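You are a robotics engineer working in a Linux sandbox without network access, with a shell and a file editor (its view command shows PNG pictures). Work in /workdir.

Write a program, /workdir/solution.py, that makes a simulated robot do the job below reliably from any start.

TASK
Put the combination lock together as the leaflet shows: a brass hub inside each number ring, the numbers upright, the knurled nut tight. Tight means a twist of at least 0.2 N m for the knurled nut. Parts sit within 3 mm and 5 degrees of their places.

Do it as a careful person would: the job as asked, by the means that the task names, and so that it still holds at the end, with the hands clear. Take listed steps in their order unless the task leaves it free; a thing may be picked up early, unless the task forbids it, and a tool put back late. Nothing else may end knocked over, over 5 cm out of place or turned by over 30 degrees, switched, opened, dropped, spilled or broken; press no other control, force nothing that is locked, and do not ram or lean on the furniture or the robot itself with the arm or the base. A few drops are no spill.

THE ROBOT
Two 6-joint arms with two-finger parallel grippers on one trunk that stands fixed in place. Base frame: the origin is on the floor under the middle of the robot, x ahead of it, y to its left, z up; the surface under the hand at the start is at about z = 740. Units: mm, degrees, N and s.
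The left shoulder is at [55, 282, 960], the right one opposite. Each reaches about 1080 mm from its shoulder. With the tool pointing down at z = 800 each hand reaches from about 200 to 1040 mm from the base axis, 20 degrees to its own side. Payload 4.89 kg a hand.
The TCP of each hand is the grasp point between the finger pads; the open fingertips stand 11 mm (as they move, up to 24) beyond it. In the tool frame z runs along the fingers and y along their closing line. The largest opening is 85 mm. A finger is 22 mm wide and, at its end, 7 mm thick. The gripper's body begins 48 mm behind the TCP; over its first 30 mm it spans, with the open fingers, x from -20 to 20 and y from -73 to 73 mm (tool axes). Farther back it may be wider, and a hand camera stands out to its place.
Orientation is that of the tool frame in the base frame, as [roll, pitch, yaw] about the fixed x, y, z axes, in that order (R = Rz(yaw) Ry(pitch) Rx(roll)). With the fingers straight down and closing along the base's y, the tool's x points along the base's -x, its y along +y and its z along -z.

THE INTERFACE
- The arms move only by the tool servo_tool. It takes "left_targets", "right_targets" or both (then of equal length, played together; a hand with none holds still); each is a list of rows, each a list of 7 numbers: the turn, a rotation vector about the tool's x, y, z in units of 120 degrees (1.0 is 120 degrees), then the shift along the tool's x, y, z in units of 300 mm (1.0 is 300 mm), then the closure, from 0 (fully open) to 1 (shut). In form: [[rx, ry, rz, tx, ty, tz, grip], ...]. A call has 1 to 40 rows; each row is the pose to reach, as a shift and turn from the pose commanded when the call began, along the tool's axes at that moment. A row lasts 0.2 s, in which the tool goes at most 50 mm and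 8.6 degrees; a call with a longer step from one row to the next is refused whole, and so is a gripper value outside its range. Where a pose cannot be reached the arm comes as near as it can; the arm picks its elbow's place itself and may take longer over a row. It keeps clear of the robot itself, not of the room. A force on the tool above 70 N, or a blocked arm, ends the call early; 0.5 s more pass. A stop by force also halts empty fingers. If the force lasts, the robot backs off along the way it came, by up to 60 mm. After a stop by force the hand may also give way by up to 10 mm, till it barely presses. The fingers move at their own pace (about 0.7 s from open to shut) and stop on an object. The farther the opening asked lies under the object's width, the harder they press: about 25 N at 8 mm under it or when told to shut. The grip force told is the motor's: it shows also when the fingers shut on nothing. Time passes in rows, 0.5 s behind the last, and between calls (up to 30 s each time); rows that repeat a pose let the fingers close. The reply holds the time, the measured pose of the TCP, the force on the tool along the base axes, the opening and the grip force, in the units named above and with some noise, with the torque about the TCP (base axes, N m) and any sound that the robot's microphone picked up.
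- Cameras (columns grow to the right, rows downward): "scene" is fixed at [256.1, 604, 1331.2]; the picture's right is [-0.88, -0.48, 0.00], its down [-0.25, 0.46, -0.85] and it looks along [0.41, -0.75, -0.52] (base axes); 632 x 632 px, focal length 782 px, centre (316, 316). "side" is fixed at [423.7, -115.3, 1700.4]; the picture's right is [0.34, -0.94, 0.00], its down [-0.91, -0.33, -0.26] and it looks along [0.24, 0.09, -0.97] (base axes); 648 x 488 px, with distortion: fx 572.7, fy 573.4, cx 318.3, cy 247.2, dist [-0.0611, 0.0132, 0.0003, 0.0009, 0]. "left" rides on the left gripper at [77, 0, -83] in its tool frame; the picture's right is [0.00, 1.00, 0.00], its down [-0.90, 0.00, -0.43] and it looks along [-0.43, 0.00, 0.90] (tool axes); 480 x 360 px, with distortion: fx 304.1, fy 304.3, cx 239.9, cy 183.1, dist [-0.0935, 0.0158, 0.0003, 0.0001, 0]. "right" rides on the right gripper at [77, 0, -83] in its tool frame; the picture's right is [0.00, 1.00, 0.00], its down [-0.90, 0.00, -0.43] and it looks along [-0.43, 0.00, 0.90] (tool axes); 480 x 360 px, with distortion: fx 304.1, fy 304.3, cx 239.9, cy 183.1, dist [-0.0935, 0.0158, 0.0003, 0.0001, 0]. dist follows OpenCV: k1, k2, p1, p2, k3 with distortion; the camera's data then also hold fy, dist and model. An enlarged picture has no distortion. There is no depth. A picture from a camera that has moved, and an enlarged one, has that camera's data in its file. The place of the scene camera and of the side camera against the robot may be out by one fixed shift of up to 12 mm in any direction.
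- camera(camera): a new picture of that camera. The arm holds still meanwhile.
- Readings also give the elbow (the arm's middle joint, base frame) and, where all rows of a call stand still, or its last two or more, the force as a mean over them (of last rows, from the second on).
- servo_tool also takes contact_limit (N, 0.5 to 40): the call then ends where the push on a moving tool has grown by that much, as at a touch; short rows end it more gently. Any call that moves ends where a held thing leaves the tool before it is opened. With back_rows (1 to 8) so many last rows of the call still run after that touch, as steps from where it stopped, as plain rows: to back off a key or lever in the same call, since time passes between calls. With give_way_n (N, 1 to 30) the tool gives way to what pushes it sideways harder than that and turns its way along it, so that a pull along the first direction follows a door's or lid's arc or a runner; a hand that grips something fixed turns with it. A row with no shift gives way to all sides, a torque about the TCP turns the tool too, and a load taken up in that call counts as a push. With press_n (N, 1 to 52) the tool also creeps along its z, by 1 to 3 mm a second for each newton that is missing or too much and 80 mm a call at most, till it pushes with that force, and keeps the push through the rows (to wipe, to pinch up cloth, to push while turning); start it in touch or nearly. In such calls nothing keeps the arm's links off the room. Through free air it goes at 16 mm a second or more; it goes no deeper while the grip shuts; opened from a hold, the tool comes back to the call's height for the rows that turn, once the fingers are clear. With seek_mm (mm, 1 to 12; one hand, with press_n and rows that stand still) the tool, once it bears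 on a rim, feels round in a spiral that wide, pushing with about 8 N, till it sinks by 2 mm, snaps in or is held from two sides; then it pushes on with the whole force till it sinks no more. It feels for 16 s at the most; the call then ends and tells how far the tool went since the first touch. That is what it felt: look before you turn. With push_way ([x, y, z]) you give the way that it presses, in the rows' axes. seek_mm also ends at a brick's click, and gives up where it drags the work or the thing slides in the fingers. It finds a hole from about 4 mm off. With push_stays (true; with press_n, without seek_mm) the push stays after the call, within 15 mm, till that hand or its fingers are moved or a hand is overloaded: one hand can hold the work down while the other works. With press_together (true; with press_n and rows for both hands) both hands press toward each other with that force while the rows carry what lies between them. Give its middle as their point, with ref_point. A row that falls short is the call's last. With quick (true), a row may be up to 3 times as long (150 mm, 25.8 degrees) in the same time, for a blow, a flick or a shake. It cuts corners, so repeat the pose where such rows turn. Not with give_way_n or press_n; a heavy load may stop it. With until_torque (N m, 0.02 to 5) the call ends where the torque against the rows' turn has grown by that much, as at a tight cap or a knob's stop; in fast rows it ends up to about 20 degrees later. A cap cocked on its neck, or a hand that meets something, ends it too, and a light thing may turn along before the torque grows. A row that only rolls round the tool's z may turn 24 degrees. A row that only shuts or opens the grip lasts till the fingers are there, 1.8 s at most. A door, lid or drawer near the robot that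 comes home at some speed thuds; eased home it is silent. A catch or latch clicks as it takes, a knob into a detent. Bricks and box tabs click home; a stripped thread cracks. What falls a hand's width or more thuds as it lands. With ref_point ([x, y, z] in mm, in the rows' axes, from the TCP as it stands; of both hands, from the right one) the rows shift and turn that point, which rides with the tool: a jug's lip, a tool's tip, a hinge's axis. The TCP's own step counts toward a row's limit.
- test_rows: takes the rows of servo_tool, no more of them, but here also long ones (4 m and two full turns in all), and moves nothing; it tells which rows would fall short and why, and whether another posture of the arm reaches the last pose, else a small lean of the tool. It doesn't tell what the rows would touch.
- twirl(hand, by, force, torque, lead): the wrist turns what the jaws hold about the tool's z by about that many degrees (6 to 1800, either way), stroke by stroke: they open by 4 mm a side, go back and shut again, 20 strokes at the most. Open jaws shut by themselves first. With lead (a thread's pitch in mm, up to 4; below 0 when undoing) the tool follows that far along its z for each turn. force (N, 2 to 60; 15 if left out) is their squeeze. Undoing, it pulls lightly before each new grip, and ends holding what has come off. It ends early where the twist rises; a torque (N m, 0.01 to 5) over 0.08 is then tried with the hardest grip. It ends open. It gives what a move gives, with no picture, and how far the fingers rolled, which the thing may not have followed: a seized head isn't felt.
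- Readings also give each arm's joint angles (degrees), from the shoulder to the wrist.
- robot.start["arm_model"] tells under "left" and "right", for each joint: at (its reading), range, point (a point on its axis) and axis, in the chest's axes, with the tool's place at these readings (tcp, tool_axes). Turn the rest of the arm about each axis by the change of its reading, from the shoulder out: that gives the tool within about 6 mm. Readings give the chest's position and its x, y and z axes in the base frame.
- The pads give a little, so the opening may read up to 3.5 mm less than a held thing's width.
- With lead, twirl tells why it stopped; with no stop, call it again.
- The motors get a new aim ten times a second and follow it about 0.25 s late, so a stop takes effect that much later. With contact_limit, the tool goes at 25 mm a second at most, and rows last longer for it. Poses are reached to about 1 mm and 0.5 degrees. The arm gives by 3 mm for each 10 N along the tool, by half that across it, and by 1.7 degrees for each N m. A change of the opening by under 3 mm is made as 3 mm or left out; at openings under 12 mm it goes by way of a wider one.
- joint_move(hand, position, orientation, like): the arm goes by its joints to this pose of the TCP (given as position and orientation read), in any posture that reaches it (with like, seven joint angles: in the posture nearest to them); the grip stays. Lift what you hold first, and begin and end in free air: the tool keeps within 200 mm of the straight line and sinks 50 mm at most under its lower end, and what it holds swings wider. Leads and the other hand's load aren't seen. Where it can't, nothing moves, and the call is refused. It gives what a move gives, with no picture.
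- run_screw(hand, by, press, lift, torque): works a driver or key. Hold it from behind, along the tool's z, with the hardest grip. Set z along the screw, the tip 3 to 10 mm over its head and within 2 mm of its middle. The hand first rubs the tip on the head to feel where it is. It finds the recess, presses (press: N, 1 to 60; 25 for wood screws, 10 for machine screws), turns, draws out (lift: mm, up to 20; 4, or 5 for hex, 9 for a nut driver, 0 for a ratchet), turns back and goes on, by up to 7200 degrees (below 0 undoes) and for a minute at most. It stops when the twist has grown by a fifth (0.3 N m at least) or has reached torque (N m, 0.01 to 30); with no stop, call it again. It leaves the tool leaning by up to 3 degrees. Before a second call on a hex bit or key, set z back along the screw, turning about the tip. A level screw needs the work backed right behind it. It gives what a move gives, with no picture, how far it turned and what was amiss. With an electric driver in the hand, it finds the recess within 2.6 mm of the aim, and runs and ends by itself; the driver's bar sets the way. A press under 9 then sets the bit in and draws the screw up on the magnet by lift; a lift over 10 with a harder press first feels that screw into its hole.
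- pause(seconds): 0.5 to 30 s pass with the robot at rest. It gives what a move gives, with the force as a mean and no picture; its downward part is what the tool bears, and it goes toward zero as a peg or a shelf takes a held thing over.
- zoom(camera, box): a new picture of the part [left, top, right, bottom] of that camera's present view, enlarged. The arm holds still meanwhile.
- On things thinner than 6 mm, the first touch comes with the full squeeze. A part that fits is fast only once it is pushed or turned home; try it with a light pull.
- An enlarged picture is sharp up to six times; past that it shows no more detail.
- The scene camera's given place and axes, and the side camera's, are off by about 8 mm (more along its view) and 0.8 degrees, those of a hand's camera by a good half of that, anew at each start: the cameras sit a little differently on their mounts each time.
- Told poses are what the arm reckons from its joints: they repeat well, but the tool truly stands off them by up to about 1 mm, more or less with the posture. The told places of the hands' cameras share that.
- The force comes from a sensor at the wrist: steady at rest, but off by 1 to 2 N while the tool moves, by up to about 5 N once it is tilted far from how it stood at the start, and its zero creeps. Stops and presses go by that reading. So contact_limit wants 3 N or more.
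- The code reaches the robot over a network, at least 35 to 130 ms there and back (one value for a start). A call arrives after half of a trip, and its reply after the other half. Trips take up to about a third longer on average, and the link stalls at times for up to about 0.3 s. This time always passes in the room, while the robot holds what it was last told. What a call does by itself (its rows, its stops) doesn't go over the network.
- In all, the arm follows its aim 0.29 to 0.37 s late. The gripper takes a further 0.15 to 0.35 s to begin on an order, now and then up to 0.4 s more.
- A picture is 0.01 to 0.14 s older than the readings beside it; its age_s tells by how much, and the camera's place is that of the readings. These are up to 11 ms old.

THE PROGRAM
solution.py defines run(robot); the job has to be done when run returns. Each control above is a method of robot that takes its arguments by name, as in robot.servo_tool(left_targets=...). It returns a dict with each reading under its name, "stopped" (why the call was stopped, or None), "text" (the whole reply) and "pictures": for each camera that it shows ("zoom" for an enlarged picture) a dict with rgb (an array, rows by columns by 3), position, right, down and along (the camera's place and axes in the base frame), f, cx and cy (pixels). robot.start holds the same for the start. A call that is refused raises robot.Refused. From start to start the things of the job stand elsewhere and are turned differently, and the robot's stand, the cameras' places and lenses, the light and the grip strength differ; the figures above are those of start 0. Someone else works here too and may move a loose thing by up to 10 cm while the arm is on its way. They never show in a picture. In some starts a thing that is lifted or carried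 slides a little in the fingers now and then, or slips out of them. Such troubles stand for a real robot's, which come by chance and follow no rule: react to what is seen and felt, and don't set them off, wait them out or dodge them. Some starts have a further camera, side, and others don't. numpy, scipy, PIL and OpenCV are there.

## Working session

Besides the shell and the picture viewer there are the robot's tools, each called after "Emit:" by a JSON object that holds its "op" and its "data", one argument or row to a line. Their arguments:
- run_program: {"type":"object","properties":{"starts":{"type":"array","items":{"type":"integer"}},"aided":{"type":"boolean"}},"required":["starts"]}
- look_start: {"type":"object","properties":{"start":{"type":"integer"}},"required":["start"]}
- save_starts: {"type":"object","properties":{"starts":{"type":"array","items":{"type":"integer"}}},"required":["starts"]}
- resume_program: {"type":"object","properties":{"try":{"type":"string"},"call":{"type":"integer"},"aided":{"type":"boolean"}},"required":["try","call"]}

Start 0 reads:
time_s: 0.0
left_position: [626.5, 265.8, 1100.9]
left_orientation: [-180.0, 0.1, 179.9]
left_contact_force: [0.0, 0.0, 0.0]
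left_moment: [0.0, 0.0, 0.0]
left_finger_gap: 85.1
left_grasp_force: 0.0
left_joint angles: [2.1, 11.0, 0.0, 84.1, 95.1, 90.0, 2.0]
left_elbow: [140.1, 409.8, 1377.0]
right_position: [634.1, -260.1, 1031.8]
right_orientation: [-180.0, 0.0, 180.0]
right_contact_force: [0.0, 0.0, 0.0]
right_moment: [0.0, 0.0, 0.0]
right_finger_gap: 85.1
right_grasp_force: 0.0
right_joint angles: [2.6, 13.8, 0.0, 90.8, 104.6, 90.0, 2.6]
right_elbow: [161.2, -408.0, 1373.0]
chest position: [-0.1, -0.0, 960.1]
chest axes: [[1.0, 0.0, 0.0], [0.0, 1.0, 0.0], [0.0, 0.0, 1.0]]
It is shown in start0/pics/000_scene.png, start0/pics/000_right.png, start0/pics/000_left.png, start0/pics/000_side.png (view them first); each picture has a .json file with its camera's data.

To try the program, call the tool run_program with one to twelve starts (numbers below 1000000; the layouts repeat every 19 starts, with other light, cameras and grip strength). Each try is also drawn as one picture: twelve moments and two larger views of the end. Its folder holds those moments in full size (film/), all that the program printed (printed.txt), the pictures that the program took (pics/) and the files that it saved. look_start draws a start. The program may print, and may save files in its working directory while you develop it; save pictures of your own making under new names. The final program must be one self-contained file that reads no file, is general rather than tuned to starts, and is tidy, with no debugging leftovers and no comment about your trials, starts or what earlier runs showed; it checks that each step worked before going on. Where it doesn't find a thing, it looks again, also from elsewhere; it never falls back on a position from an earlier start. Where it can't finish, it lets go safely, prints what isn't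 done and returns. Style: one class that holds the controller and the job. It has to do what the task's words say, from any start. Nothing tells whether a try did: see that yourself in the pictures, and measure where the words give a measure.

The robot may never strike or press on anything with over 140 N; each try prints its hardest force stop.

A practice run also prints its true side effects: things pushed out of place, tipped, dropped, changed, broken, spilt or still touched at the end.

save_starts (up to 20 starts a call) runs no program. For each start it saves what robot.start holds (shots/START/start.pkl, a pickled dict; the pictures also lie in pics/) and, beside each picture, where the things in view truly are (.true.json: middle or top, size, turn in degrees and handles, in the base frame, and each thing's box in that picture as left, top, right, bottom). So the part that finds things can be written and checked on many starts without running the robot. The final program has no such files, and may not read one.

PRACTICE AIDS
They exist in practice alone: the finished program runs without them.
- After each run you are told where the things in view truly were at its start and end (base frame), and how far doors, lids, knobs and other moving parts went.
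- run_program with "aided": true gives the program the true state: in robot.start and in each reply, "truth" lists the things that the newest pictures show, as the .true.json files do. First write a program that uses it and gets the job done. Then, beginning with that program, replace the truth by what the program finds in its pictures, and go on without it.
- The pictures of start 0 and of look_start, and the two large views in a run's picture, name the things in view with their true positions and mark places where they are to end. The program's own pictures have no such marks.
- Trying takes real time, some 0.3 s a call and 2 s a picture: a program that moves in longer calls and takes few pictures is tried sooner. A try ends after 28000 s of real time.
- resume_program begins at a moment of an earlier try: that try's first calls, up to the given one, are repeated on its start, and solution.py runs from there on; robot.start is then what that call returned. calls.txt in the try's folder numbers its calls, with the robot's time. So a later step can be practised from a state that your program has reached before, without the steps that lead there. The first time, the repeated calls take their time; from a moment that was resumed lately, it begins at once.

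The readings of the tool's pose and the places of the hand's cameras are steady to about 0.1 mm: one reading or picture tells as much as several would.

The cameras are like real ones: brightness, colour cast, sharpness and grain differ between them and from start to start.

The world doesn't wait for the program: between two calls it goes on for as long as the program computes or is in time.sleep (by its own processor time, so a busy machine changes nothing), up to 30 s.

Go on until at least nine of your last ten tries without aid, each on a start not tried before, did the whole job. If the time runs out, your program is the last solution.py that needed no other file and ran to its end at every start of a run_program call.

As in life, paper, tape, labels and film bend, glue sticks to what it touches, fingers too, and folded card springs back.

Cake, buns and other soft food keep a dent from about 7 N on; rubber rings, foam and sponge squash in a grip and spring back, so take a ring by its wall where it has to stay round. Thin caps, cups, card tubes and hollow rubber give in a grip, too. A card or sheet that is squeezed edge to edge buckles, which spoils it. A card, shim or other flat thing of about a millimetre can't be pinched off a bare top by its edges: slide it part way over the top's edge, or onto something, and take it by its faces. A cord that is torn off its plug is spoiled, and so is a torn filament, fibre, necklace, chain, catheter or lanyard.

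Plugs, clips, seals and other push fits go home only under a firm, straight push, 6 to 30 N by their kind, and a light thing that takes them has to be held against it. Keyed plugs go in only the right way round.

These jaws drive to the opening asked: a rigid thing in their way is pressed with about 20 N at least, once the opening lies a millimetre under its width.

```bash
cd /workdir && ls -laR . | head -50 && cat start0/pics/*.json; nproc; free -g; python3 -c "import cv2, scipy, numpy; print(cv2.__version__, scipy.__version__, numpy.__version__)"
```

```text
.:
total 16
drwxr-xr-x  4 agent agent 4096 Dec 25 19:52 .
drwxr-xr-x 22 root  root  4096 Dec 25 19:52 ..
drwxr-xr-x  2 agent agent 4096 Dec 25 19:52 pics
drwxr-xr-x  3 agent agent 4096 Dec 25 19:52 start0

./pics:
total 8
drwxr-xr-x 2 agent agent 4096 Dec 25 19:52 .
drwxr-xr-x 4 agent agent 4096 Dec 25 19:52 ..

./start0:
total 12
drwxr-xr-x 3 agent agent 4096 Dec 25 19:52 .
drwxr-xr-x 4 agent agent 4096 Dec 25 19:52 ..
drwxr-xr-x 2 agent agent 4096 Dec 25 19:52 pics

./start0/pics:
total 1520
drwxr-xr-x 2 agent agent   4096 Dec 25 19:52 .
drwxr-xr-x 3 agent agent   4096 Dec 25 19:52 ..
-rw-r--r-- 1 agent agent    268 Jan  1  1970 000_left.json
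-rw-r--r-- 1 agent agent 242165 Jan  1  1970 000_left.png
-rw-r--r-- 1 agent agent    272 Jan  1  1970 000_right.json
-rw-r--r-- 1 agent agent 248195 Jan  1  1970 000_right.png
-rw-r--r-- 1 agent agent    197 Jan  1  1970 000_scene.json
-rw-r--r-- 1 agent agent 563153 Jan  1  1970 000_scene.png
-rw-r--r-- 1 agent agent    273 Jan  1  1970 000_side.json
-rw-r--r-- 1 agent agent 468058 Jan  1  1970 000_side.png
{"position": [549.0, 264.3, 1184.6], "right": [0.0014, 1.0, 0.002], "down": [0.9024, -0.0021, 0.431], "along": [0.431, 0.0012, -0.9024], "f": 304.1, "cx": 239.9, "cy": 183.1, "fy": 304.3, "dist": [-0.0935, 0.0158, 0.0003, 0.0001, 0], "model": "radial", "age_s": 0.048}{"position": [556.0, -259.6, 1114.4], "right": [0.0002, 1.0, 0.0011], "down": [0.9027, -0.0007, 0.4303], "along": [0.4303, 0.0009, -0.9027], "f": 304.1, "cx": 239.9, "cy": 183.1, "fy": 304.3, "dist": [-0.0935, 0.0158, 0.0003, 0.0001, 0], "model": "radial", "age_s": 0.044}{"position": [256.1, 604.0, 1331.2], "right": [-0.8782, -0.4784, 0.0], "down": [-0.2505, 0.4599, -0.8519], "along": [0.4075, -0.7481, -0.5237], "f": 782.0, "cx": 316.0, "cy": 316.0, "age_s": 0.061}{"position": [423.7, -115.3, 1700.4], "right": [0.3411, -0.94, 0.0], "down": [-0.9085, -0.3297, -0.2566], "along": [0.2412, 0.0875, -0.9665], "f": 572.7, "cx": 318.3, "cy": 247.2, "fy": 573.4, "dist": [-0.0611, 0.0132, 0.0003, 0.0009, 0], "model": "radial", "age_s": 0.119}2
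               total        used        free      shared  buff/cache   available
Mem:               3           0           3           0           0           3
Swap:              0           0           0
4.12.0 1.16.1 2.3.5
```

View /workdir/start0/pics/000_scene.png

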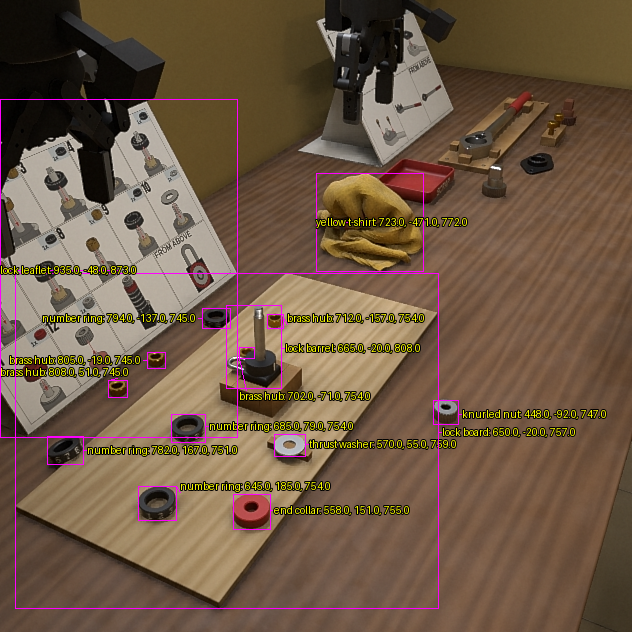

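View /workdir/start0/pics/000_right.png

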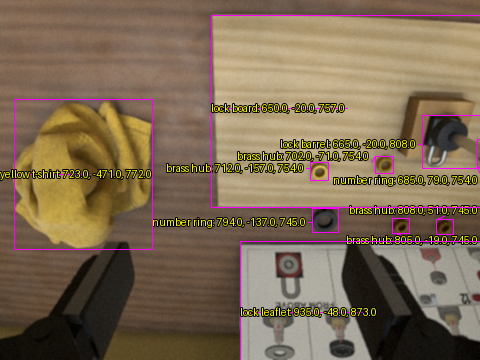

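View /workdir/start0/pics/000_left.png

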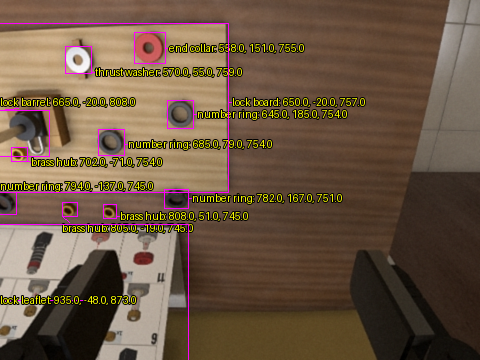

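View /workdir/start0/pics/000_side.png

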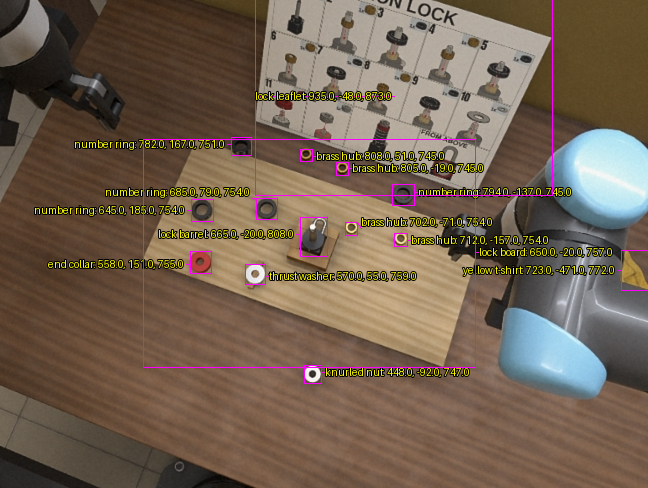

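Emit:
{"op": "save_starts", "data": {
  "starts": [0,1,2,3,4,5,6,7,8,9,10,11,12,13,14,15,16,17,18]
}}

```text
shots/0: start.pkl, pics/000_scene.true.json, pics/000_right.true.json, pics/000_left.true.json, pics/000_side.true.json
shots/1: start.pkl, pics/000_scene.true.json, pics/000_right.true.json, pics/000_left.true.json, pics/000_side.true.json
shots/2: start.pkl, pics/000_scene.true.json, pics/000_right.true.json, pics/000_left.true.json, pics/000_side.true.json
shots/3: start.pkl, pics/000_scene.true.json, pics/000_right.true.json, pics/000_left.true.json, pics/000_side.true.json
shots/4: start.pkl, pics/000_scene.true.json, pics/000_right.true.json, pics/000_left.true.json, pics/000_side.true.json
shots/5: start.pkl, pics/000_scene.true.json, pics/000_right.true.json, pics/000_left.true.json, pics/000_side.true.json
shots/6: start.pkl, pics/000_scene.true.json, pics/000_right.true.json, pics/000_left.true.json, pics/000_side.true.json
shots/7: start.pkl, pics/000_scene.true.json, pics/000_right.true.json, pics/000_left.true.json, pics/000_side.true.json
shots/8: start.pkl, pics/000_scene.true.json, pics/000_right.true.json, pics/000_left.true.json, pics/000_side.true.json
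shots/9: start.pkl, pics/000_scene.true.json, pics/000_right.true.json, pics/000_left.true.json, pics/000_side.true.json
shots/10: start.pkl, pics/000_scene.true.json, pics/000_right.true.json, pics/000_left.true.json, pics/000_side.true.json
shots/11: start.pkl, pics/000_scene.true.json, pics/000_right.true.json, pics/000_left.true.json, pics/000_side.true.json
shots/12: start.pkl, pics/000_scene.true.json, pics/000_right.true.json, pics/000_left.true.json, pics/000_side.true.json
shots/13: start.pkl, pics/000_scene.true.json, pics/000_right.true.json, pics/000_left.true.json, pics/000_side.true.json
shots/14: start.pkl, pics/000_scene.true.json, pics/000_right.true.json, pics/000_left.true.json, pics/000_side.true.json
shots/15: start.pkl, pics/000_scene.true.json, pics/000_right.true.json, pics/000_left.true.json, pics/000_side.true.json
shots/16: start.pkl, pics/000_scene.true.json, pics/000_right.true.json, pics/000_left.true.json, pics/000_side.true.json
shots/17: start.pkl, pics/000_scene.true.json, pics/000_right.true.json, pics/000_left.true.json, pics/000_side.true.json
shots/18: start.pkl, pics/000_scene.true.json, pics/000_right.true.json, pics/000_left.true.json, pics/000_side.true.json
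```

```bash
cd /workdir && ls -R shots | head -30; cat shots/0/pics/*scene*.true.json | python3 -m json.tool | head -300
```

```text
shots:
0
1
10
11
12
13
14
15
16
17
18
2
3
4
5
6
7
8
9

shots/0:
pics
start.pkl

shots/0/pics:
000_left.json
000_left.png
000_left.true.json
000_right.json
{
    "time_s": 0.0,
    "things": [
        {
            "name": "brass hub",
            "centre": [
                805.0,
                -19.0,
                745.0
            ],
            "size": [
                21.0,
                21.0,
                11.0
            ],
            "yaw": -74.0,
            "tilt": 0,
            "foot_top_z": [
                740.0,
                751.0
            ],
            "box": [
                147,
                352,
                165,
                368
            ]
        },
        {
            "name": "number ring",
            "centre": [
                645.0,
                185.0,
                754.0
            ],
            "size": [
                36.0,
                36.0,
                11.0
            ],
            "yaw": -41.0,
            "tilt": 0,
            "foot_top_z": [
                749.0,
                760.0
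            ],
            "box": [
                138,
                486,
                176,
                520
            ]
        },
        {
            "name": "brass hub",
            "centre": [
                702.0,
                -71.0,
                754.0
            ],
            "size": [
                21.0,
                21.0,
                11.0
            ],
            "yaw": -19.0,
            "tilt": 0,
            "foot_top_z": [
                749.0,
                760.0
            ],
            "box": [
                239,
                347,
                254,
                358
            ]
        },
        {
            "name": "number ring",
            "centre": [
                685.0,
                79.0,
                754.0
            ],
            "size": [
                36.0,
                36.0,
                11.0
            ],
            "yaw": -57.0,
            "tilt": 0,
            "foot_top_z": [
                749.0,
                760.0
            ],
            "box": [
                171,
                414,
                205,
                442
            ]
        },
        {
            "name": "brass hub",
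            "centre": [
                808.0,
                51.0,
                745.0
            ],
            "size": [
                21.0,
                21.0,
                11.0
            ],
            "yaw": -92.0,
            "tilt": 0,
            "foot_top_z": [
                740.0,
                751.0
            ],
            "box": [
                108,
                380,
                127,
                397
            ]
        },
        {
            "name": "number ring",
            "centre": [
                794.0,
                -137.0,
                745.0
            ],
            "size": [
                36.0,
                36.0,
                11.0
            ],
            "yaw": 99.0,
            "tilt": 0,
            "foot_top_z": [
                740.0,
                751.0
            ],
            "box": [
                202,
                308,
                230,
                328
            ]
        },
        {
            "name": "brass hub",
            "centre": [
                712.0,
                -157.0,
                754.0
            ],
            "size": [
                21.0,
                21.0,
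                11.0
            ],
            "yaw": -31.0,
            "tilt": 0,
            "foot_top_z": [
                749.0,
                760.0
            ],
            "box": [
                267,
                314,
                283,
                328
            ]
        },
        {
            "name": "number ring",
            "centre": [
                782.0,
                167.0,
                751.0
            ],
            "size": [
                36.0,
                36.0,
                11.0
            ],
            "yaw": 147.0,
            "tilt": 19,
            "foot_top_z": [
                737.0,
                764.0
            ],
            "box": [
                47,
                436,
                83,
                464
            ]
        },
        {
            "name": "thrust washer",
            "centre": [
                570.0,
                55.0,
                759.0
            ],
            "size": [
                33.0,
                33.0,
                2.0
            ],
            "yaw": -90.0,
            "tilt": 0,
            "foot_top_z": [
                758.0,
                760.0
            ],
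            "box": [
                274,
                434,
                305,
                456
            ]
        },
        {
            "name": "end collar",
            "centre": [
                558.0,
                151.0,
                755.0
            ],
            "size": [
                36.0,
                36.0,
                12.0
            ],
            "yaw": -2.0,
            "tilt": 0,
            "foot_top_z": [
                749.0,
                761.0
            ],
            "box": [
                233,
                494,
                270,
                529
            ]
        },
        {
            "name": "knurled nut",
            "centre": [
                448.0,
                -92.0,
                747.0
            ],
            "size": [
                28.0,
                28.0,
                14.0
            ],
            "yaw": -149.0,
            "tilt": 0,
            "foot_top_z": [
                740.0,
                754.0
            ],
            "box": [
                433,
                400,
                458,
                424
            ]
        },
        {
            "name": "yellow t-shirt",
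            "centre": [
                723.0,
                -471.0,
                772.0
            ],
            "corners": [
                [
                    623.0,
                    -419.0,
                    743.0
                ],
                [
                    770.0,
                    -589.0,
                    748.0
                ],
                [
                    822.0,
                    -515.0,
                    742.0
```

```bash
cd /workdir && cat > tr.py <<'E'
import json,glob,sys
def truth(s):
    out={}
    for f in sorted(glob.glob(f'shots/{s}/pics/*.true.json')):
        for t in json.load(open(f))['things']:
            out[(t['name'],tuple(t.get('centre',t.get('top',[]))))]=t
    return [out[k] for k in sorted(out)]
if __name__=='__main__':
    for s in map(int,sys.argv[1:]):
        print('---',s)
        for t in truth(s):
            t=dict(t); t.pop('box',None); t.pop('corners',None)
            print(' '.join(f'{v}' if k in('name','centre','size') else f'{k}={v}' for k,v in t.items()).replace('.0',''))
E
python3 tr.py 0 1 2 3; python3 - <<'E'
import pickle
d=pickle.load(open('/workdir/shots/0/start.pkl','rb'))
for k,v in d.items():
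    if k=='pictures': print({c:list(p) for c,p in v.items()})
    else: print(k,repr(v))
E
```

```text
--- 0
brass hub [702, -71, 754] [21, 21, 11] yaw=-19 tilt=0 foot_top_z=[749, 760]
brass hub [712, -157, 754] [21, 21, 11] yaw=-31 tilt=0 foot_top_z=[749, 760]
brass hub [805, -19, 745] [21, 21, 11] yaw=-74 tilt=0 foot_top_z=[740, 751]
brass hub [808, 51, 745] [21, 21, 11] yaw=-92 tilt=0 foot_top_z=[740, 751]
end collar [558, 151, 755] [36, 36, 12] yaw=-2 tilt=0 foot_top_z=[749, 761]
knurled nut [448, -92, 747] [28, 28, 14] yaw=-149 tilt=0 foot_top_z=[740, 754]
lock barrel [665, -20, 808] [36, 65, 118] yaw=-90 tilt=0 foot_top_z=[749, 867]
lock board [650, -20, 757] [540, 240, 35] yaw=-90 tilt=0 foot_top_z=[740, 775]
lock leaflet [935, -48, 873] [420, 193, 265] yaw=-90 tilt=0 foot_top_z=[740, 1005]
number ring [645, 185, 754] [36, 36, 11] yaw=-41 tilt=0 foot_top_z=[749, 760]
number ring [685, 79, 754] [36, 36, 11] yaw=-57 tilt=0 foot_top_z=[749, 760]
number ring [782, 167, 751] [36, 36, 11] yaw=147 tilt=19 foot_top_z=[737, 764]
number ring [794, -137, 745] [36, 36, 11] yaw=99 tilt=0 foot_top_z=[740, 751]
thrust washer [570, 55, 759] [33, 33, 2] yaw=-90 tilt=0 foot_top_z=[758, 760]
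yellow t-shirt [723, -471, 772] top_z=851 own_corners=[[644, -475, 741], [716, -467, 741], [772, -569, 741], [668, -394, 741]] lies_open=0.2 neck=[807, -493, 745]
--- 1
brass hub [659, -85, 754] [21, 21, 11] yaw=55 tilt=0 foot_top_z=[749, 760]
brass hub [680, 1, 754] [21, 21, 11] yaw=-136 tilt=0 foot_top_z=[749, 760]
brass hub [684, 125, 754] [21, 21, 11] yaw=-60 tilt=0 foot_top_z=[749, 760]
brass hub [747, 71, 745] [21, 21, 11] yaw=-61 tilt=0 foot_top_z=[740, 751]
end collar [526, 206, 755] [36, 36, 12] yaw=147 tilt=0 foot_top_z=[749, 761]
knurled nut [544, -164, 756] [28, 28, 14] yaw=-45 tilt=0 foot_top_z=[749, 763]
lock barrel [615, -20, 808] [36, 65, 118] yaw=-90 tilt=0 foot_top_z=[749, 867]
lock board [600, -20, 757] [540, 240, 35] yaw=-90 tilt=0 foot_top_z=[740, 775]
lock leaflet [884, -20, 873] [420, 193, 265] yaw=-90 tilt=0 foot_top_z=[740, 1005]
number ring [568, -93, 754] [36, 36, 11] yaw=1 tilt=0 foot_top_z=[749, 760]
number ring [646, 67, 754] [36, 36, 11] yaw=10 tilt=0 foot_top_z=[749, 760]
number ring [737, -26, 750] [36, 36, 11] yaw=-141 tilt=16 foot_top_z=[738, 762]
number ring [749, 133, 745] [36, 36, 11] yaw=-61 tilt=0 foot_top_z=[740, 751]
thrust washer [520, 55, 759] [33, 33, 2] yaw=-90 tilt=0 foot_top_z=[758, 760]
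yellow t-shirt [673, -471, 772] top_z=851 own_corners=[[594, -475, 741], [666, -467, 741], [722, -569, 741], [618, -394, 741]] lies_open=0.2 neck=[757, -493, 745]
--- 2
brass hub [613, 188, 754] [21, 21, 11] yaw=33 tilt=0 foot_top_z=[749, 760]
brass hub [624, -17, 754] [21, 21, 11] yaw=64 tilt=0 foot_top_z=[749, 760]
brass hub [716, 75, 754] [21, 21, 11] yaw=-54 tilt=0 foot_top_z=[749, 760]
brass hub [758, 42, 754] [21, 21, 11] yaw=-80 tilt=0 foot_top_z=[749, 760]
end collar [454, 90, 746] [36, 36, 12] yaw=16 tilt=0 foot_top_z=[740, 752]
knurled nut [458, 253, 747] [28, 28, 14] yaw=-168 tilt=0 foot_top_z=[740, 754]
lock barrel [665, 130, 808] [36, 65, 118] yaw=-90 tilt=0 foot_top_z=[749, 867]
lock board [650, 130, 757] [540, 240, 35] yaw=-90 tilt=0 foot_top_z=[740, 775]
lock leaflet [924, 105, 873] [420, 193, 265] yaw=-93 tilt=0 foot_top_z=[740, 1005]
number ring [636, 331, 754] [36, 36, 11] yaw=-178 tilt=0 foot_top_z=[749, 760]
number ring [688, 263, 754] [36, 36, 11] yaw=30 tilt=0 foot_top_z=[749, 760]
number ring [739, 184, 754] [36, 36, 11] yaw=94 tilt=0 foot_top_z=[749, 760]
number ring [778, 359, 752] [36, 36, 11] yaw=-20 tilt=23 foot_top_z=[737, 766]
thrust washer [570, 205, 759] [33, 33, 2] yaw=-90 tilt=0 foot_top_z=[758, 760]
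yellow t-shirt [723, -321, 772] top_z=851 own_corners=[[644, -325, 741], [716, -317, 741], [772, -419, 741], [668, -244, 741]] lies_open=0.2 neck=[807, -343, 745]
--- 3
brass hub [605, -96, 754] [21, 21, 11] yaw=-61 tilt=0 foot_top_z=[749, 760]
brass hub [622, -56, 754] [21, 21, 11] yaw=106 tilt=0 foot_top_z=[749, 760]
brass hub [706, 112, 754] [21, 21, 11] yaw=142 tilt=0 foot_top_z=[749, 760]
brass hub [746, -75, 745] [21, 21, 11] yaw=81 tilt=0 foot_top_z=[740, 751]
end collar [525, 103, 755] [36, 36, 12] yaw=100 tilt=0 foot_top_z=[749, 761]
knurled nut [434, 85, 747] [28, 28, 14] yaw=78 tilt=0 foot_top_z=[740, 754]
lock barrel [615, 130, 808] [36, 65, 118] yaw=-90 tilt=0 foot_top_z=[749, 867]
lock board [600, 130, 757] [540, 240, 35] yaw=-90 tilt=0 foot_top_z=[740, 775]
lock leaflet [884, 130, 873] [420, 193, 265] yaw=-90 tilt=0 foot_top_z=[740, 1005]
number ring [606, 307, 754] [36, 36, 11] yaw=-178 tilt=0 foot_top_z=[749, 760]
number ring [639, 243, 754] [36, 36, 11] yaw=13 tilt=0 foot_top_z=[749, 760]
number ring [723, 229, 754] [36, 36, 11] yaw=82 tilt=32 foot_top_z=[738, 769]
number ring [725, -15, 753] [36, 36, 11] yaw=132 tilt=26 foot_top_z=[736, 769]
thrust washer [520, 205, 759] [33, 33, 2] yaw=-90 tilt=0 foot_top_z=[758, 760]
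yellow t-shirt [673, -321, 772] top_z=851 own_corners=[[594, -325, 741], [666, -317, 741], [722, -419, 741], [618, -244, 741]] lies_open=0.2 neck=[757, -343, 745]
stopped None
text 'time_s: 0.0\nleft_position: [626.5, 265.8, 1100.9]\nleft_orientation: [-180.0, 0.1, 179.9]\nleft_contact_force: [0.0, 0.0, 0.0]\nleft_moment: [0.0, 0.0, 0.0]\nleft_finger_gap: 85.1\nleft_grasp_force: 0.0\nleft_joint angles: [2.1, 11.0, 0.0, 84.1, 95.1, 90.0, 2.0]\nleft_elbow: [140.1, 409.8, 1377.0]\nright_position: [634.1, -260.1, 1031.8]\nright_orientation: [-180.0, 0.0, 180.0]\nright_contact_force: [0.0, 0.0, 0.0]\nright_moment: [0.0, 0.0, 0.0]\nright_finger_gap: 85.1\nright_grasp_force: 0.0\nright_joint angles: [2.6, 13.8, 0.0, 90.8, 104.6, 90.0, 2.6]\nright_elbow: [161.2, -408.0, 1373.0]\nchest position: [-0.1, -0.0, 960.1]\nchest axes: [[1.0, 0.0, 0.0], [0.0, 1.0, 0.0], [0.0, 0.0, 1.0]]'
time_s 0.0
left_position [626.5, 265.8, 1100.9]
left_orientation [-180.0, 0.1, 179.9]
left_contact_force [0.0, 0.0, 0.0]
left_moment [0.0, 0.0, 0.0]
left_finger_gap 85.1
left_grasp_force 0.0
left_joint angles [2.1, 11.0, 0.0, 84.1, 95.1, 90.0, 2.0]
left_elbow [140.1, 409.8, 1377.0]
right_position [634.1, -260.1, 1031.8]
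right_orientation [-180.0, 0.0, 180.0]
right_contact_force [0.0, 0.0, 0.0]
right_moment [0.0, 0.0, 0.0]
right_finger_gap 85.1
right_grasp_force 0.0
right_joint angles [2.6, 13.8, 0.0, 90.8, 104.6, 90.0, 2.6]
right_elbow [161.2, -408.0, 1373.0]
chest position [-0.1, -0.0, 960.1]
chest axes [[1.0, 0.0, 0.0], [0.0, 1.0, 0.0], [0.0, 0.0, 1.0]]
{'scene': ['position', 'right', 'down', 'along', 'f', 'cx', 'cy', 'age_s', 'rgb'], 'right': ['position', 'right', 'down', 'along', 'f', 'cx', 'cy', 'fy', 'dist', 'model', 'age_s', 'rgb'], 'left': ['position', 'right', 'down', 'along', 'f', 'cx', 'cy', 'fy', 'dist', 'model', 'age_s', 'rgb'], 'side': ['position', 'right', 'down', 'along', 'f', 'cx', 'cy', 'fy', 'dist', 'model', 'age_s', 'rgb']}
arm_model {'left': {'at': [2.06, 10.95, 0.0, 84.08, 95.11, 90.03, 1.98], 'range': [[-170.0, 170.0], [-95.0, 112.0], [0.0, 0.0], [2.0, 164.0], [-66.0, 273.0], [-170.0, 170.0], [-175.0, 175.0]], 'point': [[60.0, 420.0, 0.0], [55.0, 282.1, 0.0], [55.0, 282.1, 0.0], [140.5, 410.1, 417.3], [530.7, 396.1, 382.9], [526.1, 269.2, 382.9], [626.2, 265.6, 283.0]], 'axis': [[0.0, 0.0, -1.0], [0.0359, 0.9994, 0.0], [0.0, 0.0, 0.0], [0.0359, 0.9994, 0.0], [-0.0359, -0.9994, 0.0], [0.9994, -0.0359, 0.0014], [-0.0014, -0.0005, 1.0]], 'slides': [False, False, False, False, False, False, False], 'tcp': [626.4, 265.7, 141.0], 'tool_axes': [[-1.0, 0.0014, -0.0014], [0.0014, 1.0, 0.0005], [0.0014, 0.0005, -1.0]]}, 'right': {'at': [2.57, 13.79, 0.0, 90.83, 104.64, 90.0, 2.56], 'range': [[-170.0, 170.0], [-95.0, 112.0], [0.0, 0.0], [2.0, 164.0], [-66.0, 273.0], [-170.0, 170.0], [-175.0, 175.0]], 'point': [[60.0, -420.0, 0.0], [53.8, -282.1, 0.0], [53.8, -282.1, 0.0], [160.9, -408.5, 412.8], [539.8, -391.5, 313.8], [534.1, -264.6, 313.8], [634.1, -260.1, 213.9]], 'axis':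 [[0.0, 0.0, 1.0], [-0.0449, 0.999, 0.0], [0.0, 0.0, 0.0], [-0.0449, 0.999, 0.0], [0.0449, -0.999, 0.0], [-0.999, -0.0449, -0.0005], [0.0005, 0.0, -1.0]], 'slides': [False, False, False, False, False, False, False], 'tcp': [634.1, -260.1, 71.9], 'tool_axes': [[-1.0, -0.0002, -0.0005], [-0.0002, 1.0, 0.0], [0.0005, 0.0, -1.0]]}}
```

```bash
cd /workdir && python3 - <<'E'
from PIL import Image
for k,rng in enumerate([range(1,7),range(7,13),range(13,19)]):
    W=Image.new('RGB',(632*3,632*2))
    for i,s in enumerate(rng):
        im=Image.open(f'shots/{s}/pics/000_scene.png'); print(s,im.size)
        W.paste(im.resize((632,632)),((i%3)*632,(i//3)*632))
    W.save(f'/tmp/m{k}.png')
E
```

```text
1 (632, 632)
2 (632, 632)
3 (632, 632)
4 (632, 632)
5 (632, 632)
6 (632, 632)
7 (632, 632)
8 (632, 632)
9 (632, 632)
10 (632, 632)
11 (632, 632)
12 (632, 632)
13 (632, 632)
14 (632, 632)
15 (632, 632)
16 (632, 632)
17 (632, 632)
18 (632, 632)
```

View /tmp/m0.png

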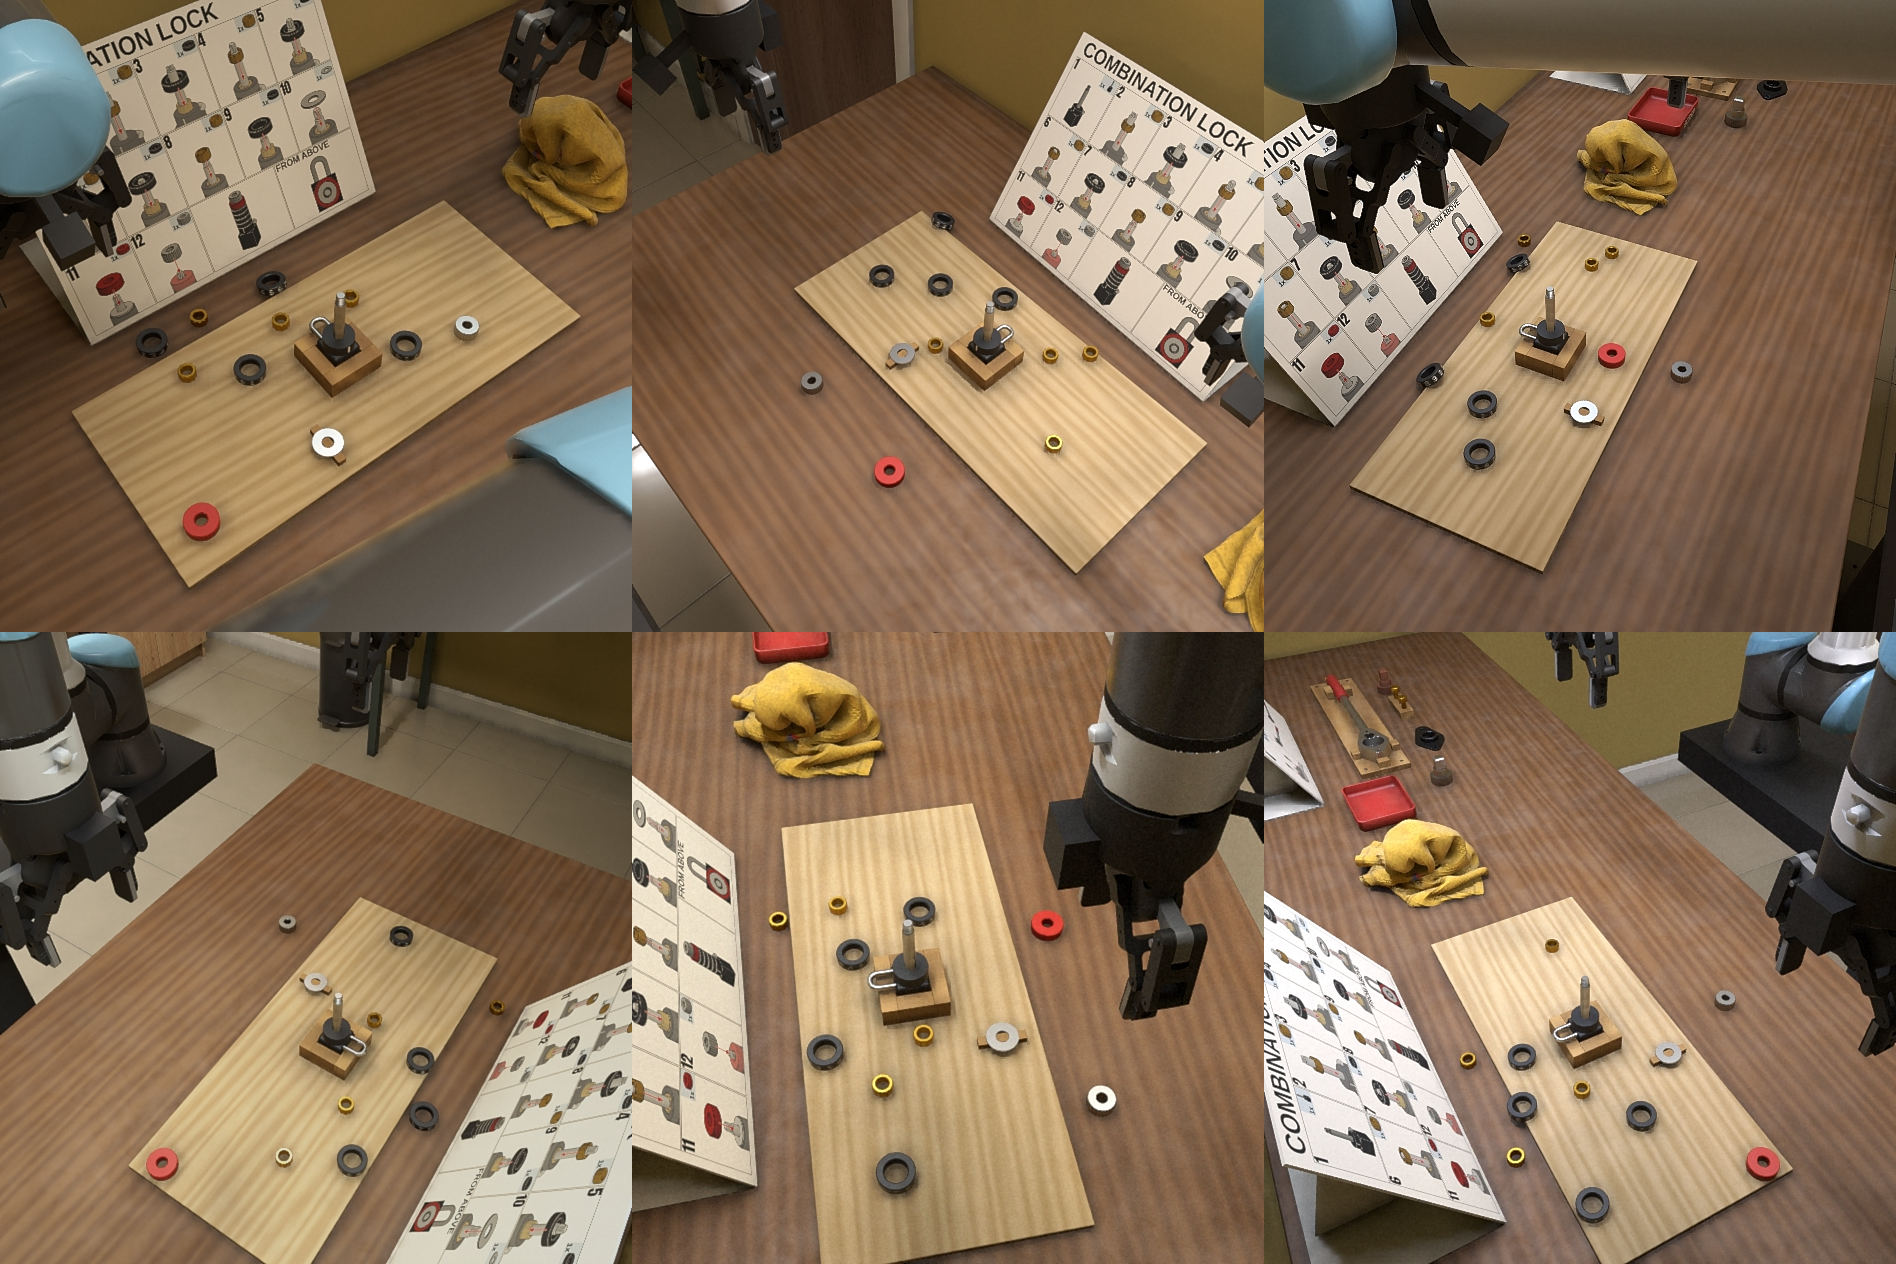

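View /tmp/m1.png

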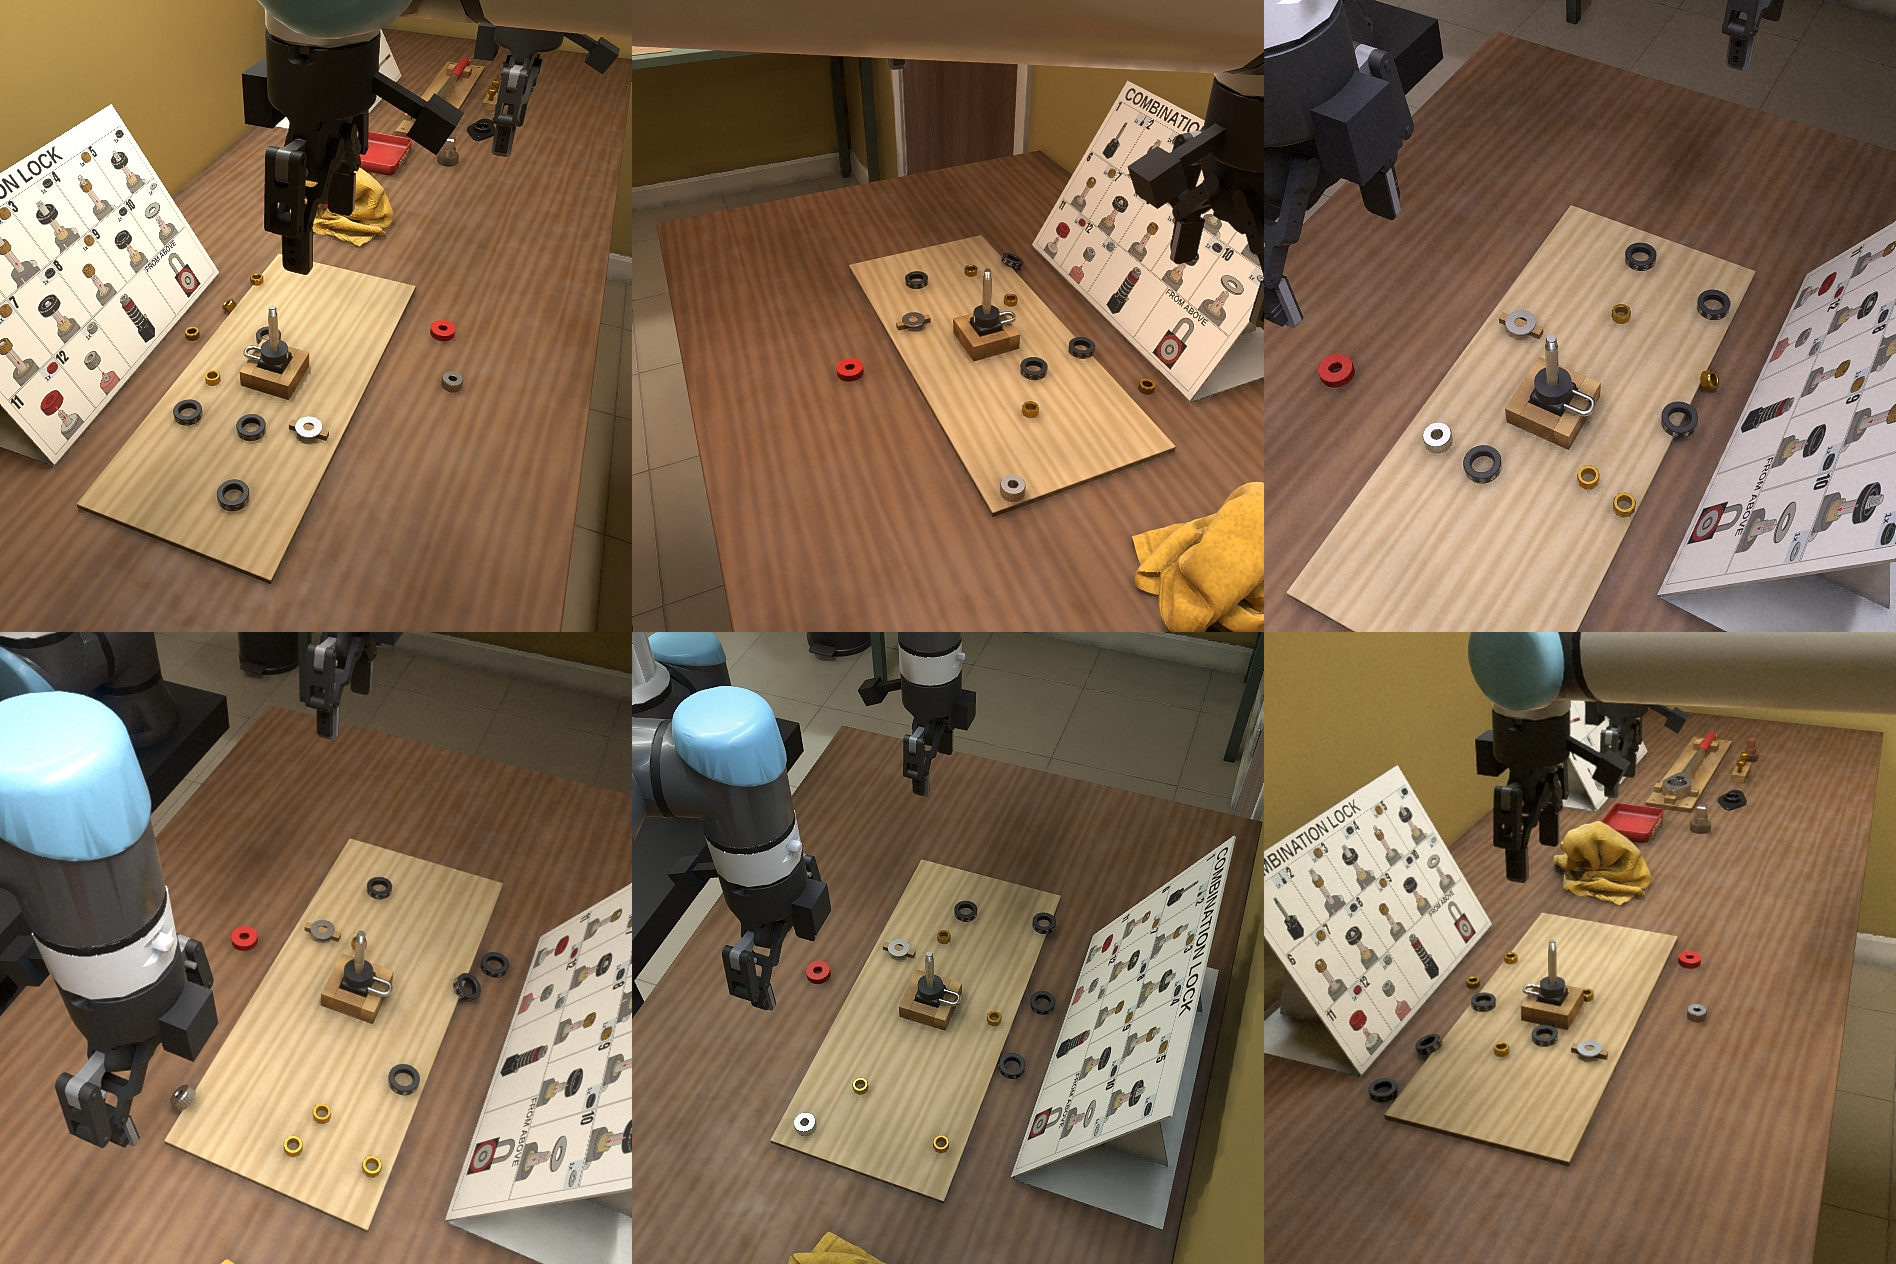

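View /tmp/m2.png

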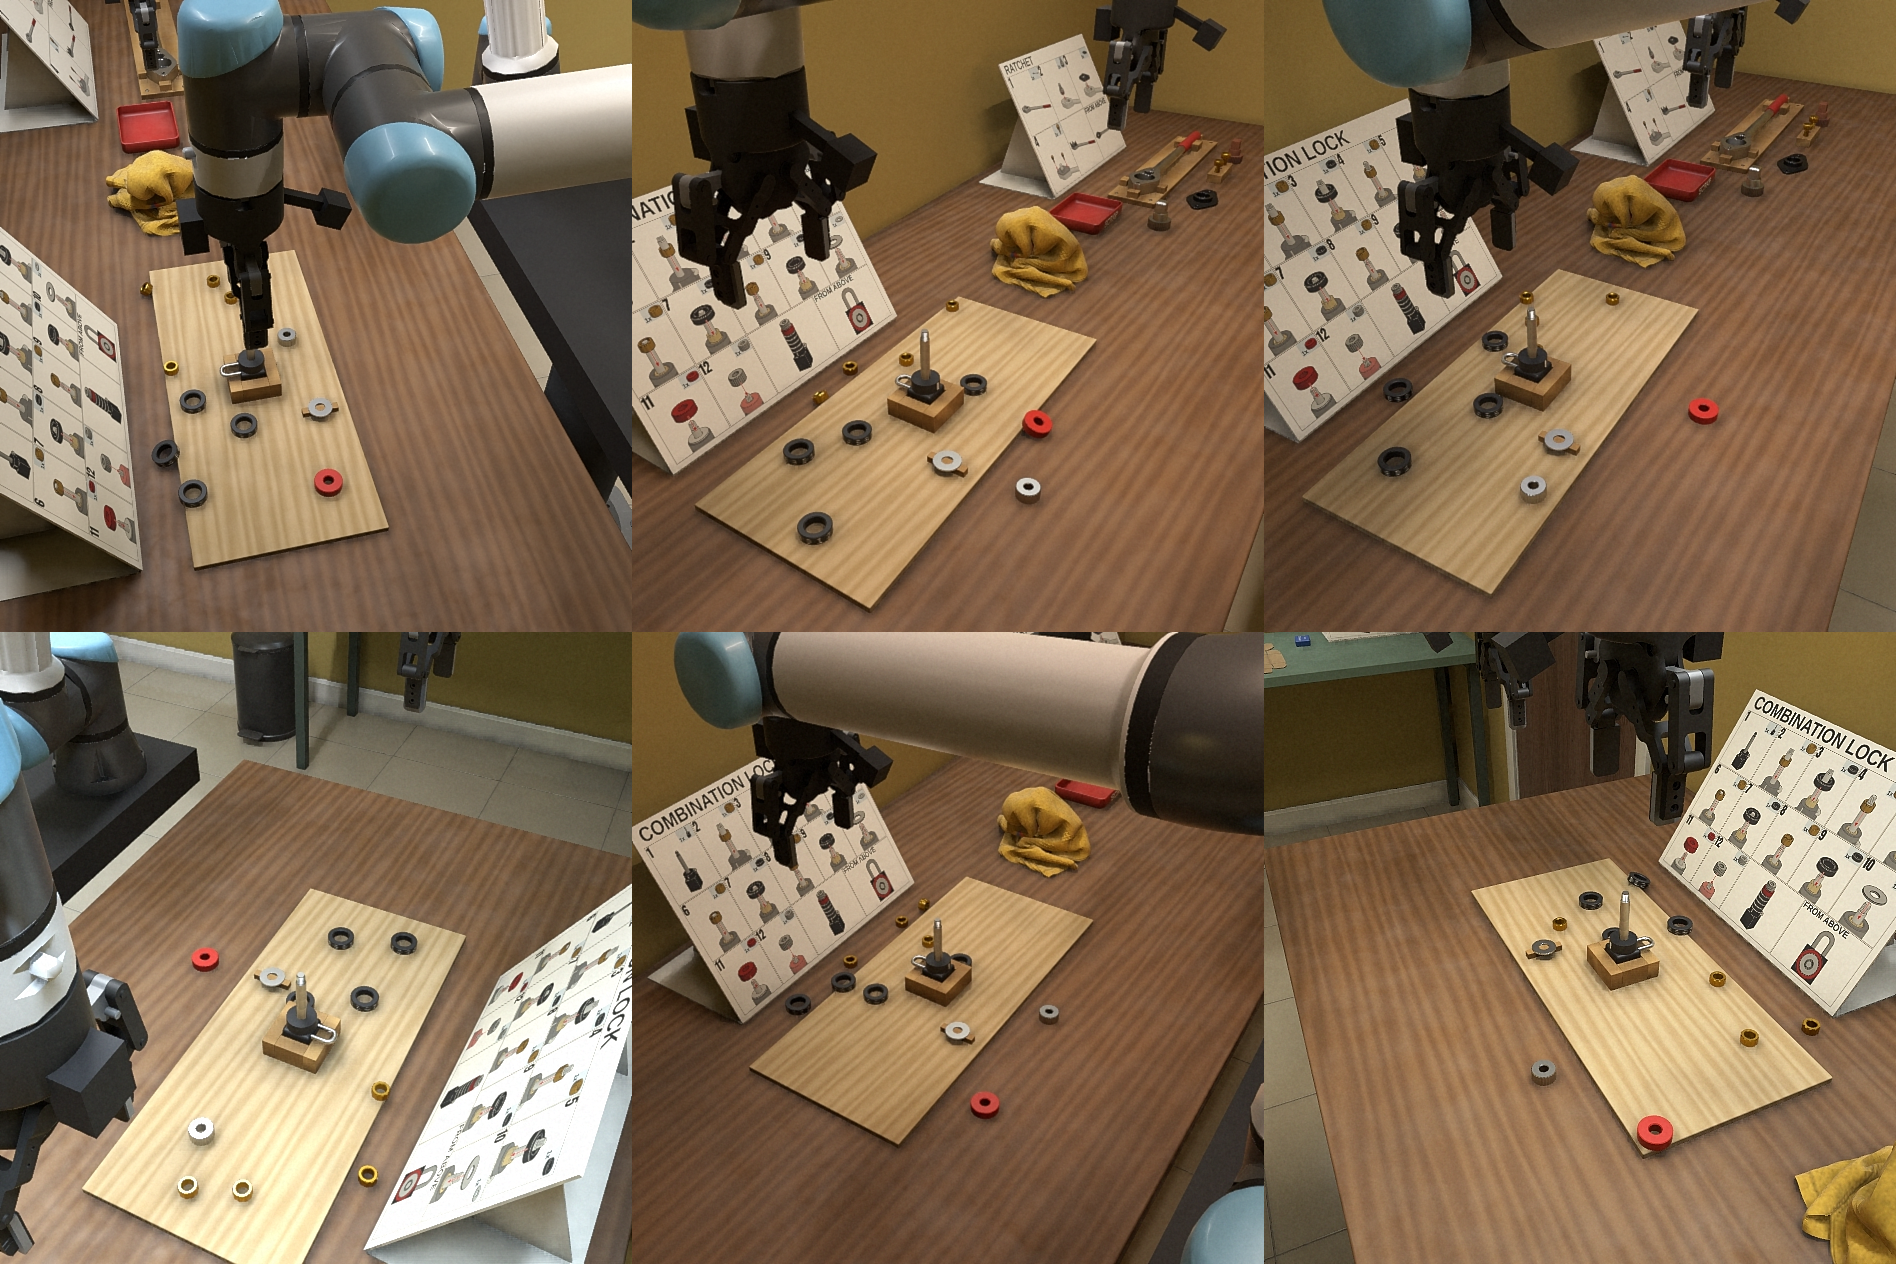

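```bash
cd /workdir && python3 - <<'E'
from tr import truth
import pickle
for s in range(19):
    T=truth(s)
    d=pickle.load(open(f'shots/{s}/start.pkl','rb'))
    b=[t for t in T if t['name']=='lock barrel'][0]
    bd=[t for t in T if t['name']=='lock board'][0]
    lf=[t for t in T if t['name']=='lock leaflet'][0]
    print(s,'barrel',b['centre'],b['yaw'],'board',bd['centre'],bd['yaw'],'leaf',lf['centre'],lf['yaw'],'L',d['left_position'],'R',d['right_position'],d['chest position'])
    print('     ',[(t['name'].split()[-1][0:2],int(t['centre'][0]-b['centre'][0]),int(t['centre'][1]-b['centre'][1]),int(t['centre'][2]))+((t['tilt'],) if t.get('tilt') else ()) for t in T if t['name'] in('brass hub','number ring','end collar','knurled nut','thrust washer')], set(t['name'] for t in T)-{'brass hub','number ring','end collar','knurled nut','thrust washer','lock barrel','lock board','lock leaflet'})
E
```

```text
0 barrel [665.0, -20.0, 808.0] -90.0 board [650.0, -20.0, 757.0] -90.0 leaf [935.0, -48.0, 873.0] -90.0 L [626.5, 265.8, 1100.9] R [634.1, -260.1, 1031.8] [-0.1, -0.0, 960.1]
      [('hu', 37, -51, 754), ('hu', 47, -137, 754), ('hu', 140, 1, 745), ('hu', 143, 71, 745), ('co', -107, 171, 755), ('nu', -217, -72, 747), ('ri', -20, 205, 754), ('ri', 20, 99, 754), ('ri', 117, 187, 751, 19), ('ri', 129, -117, 745), ('wa', -95, 75, 759)] {'yellow t-shirt'}
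1 barrel [615.0, -20.0, 808.0] -90.0 board [600.0, -20.0, 757.0] -90.0 leaf [884.0, -20.0, 873.0] -90.0 L [655.7, 232.0, 1032.9] R [565.7, -239.6, 1049.5] [0.0, 0.1, 960.2]
      [('hu', 44, -65, 754), ('hu', 65, 21, 754), ('hu', 69, 145, 754), ('hu', 132, 91, 745), ('co', -89, 226, 755), ('nu', -71, -144, 756), ('ri', -47, -73, 754), ('ri', 31, 87, 754), ('ri', 122, -6, 750, 16), ('ri', 134, 153, 745), ('wa', -95, 75, 759)] {'yellow t-shirt'}
2 barrel [665.0, 130.0, 808.0] -90.0 board [650.0, 130.0, 757.0] -90.0 leaf [924.0, 105.0, 873.0] -93.0 L [525.6, 403.5, 1034.4] R [649.8, -184.5, 1025.9] [0.1, -0.1, 960.2]
      [('hu', -52, 58, 754), ('hu', -41, -147, 754), ('hu', 51, -55, 754), ('hu', 93, -88, 754), ('co', -211, -40, 746), ('nu', -207, 123, 747), ('ri', -29, 201, 754), ('ri', 23, 133, 754), ('ri', 74, 54, 754), ('ri', 113, 229, 752, 23), ('wa', -95, 75, 759)] {'yellow t-shirt'}
3 barrel [615.0, 130.0, 808.0] -90.0 board [600.0, 130.0, 757.0] -90.0 leaf [884.0, 130.0, 873.0] -90.0 L [631.8, 326.0, 1085.4] R [537.8, -158.2, 1015.3] [0.0, -0.1, 960.1]
      [('hu', -10, -226, 754), ('hu', 7, -186, 754), ('hu', 91, -18, 754), ('hu', 131, -205, 745), ('co', -90, -27, 755), ('nu', -181, -45, 747), ('ri', -9, 177, 754), ('ri', 24, 113, 754), ('ri', 108, 99, 754, 32), ('ri', 110, -145, 753, 26), ('wa', -95, 75, 759)] {'yellow t-shirt'}Traceback (most recent call last):
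  File "<stdin>", line 8, in <module>
IndexError: list index out of range
```

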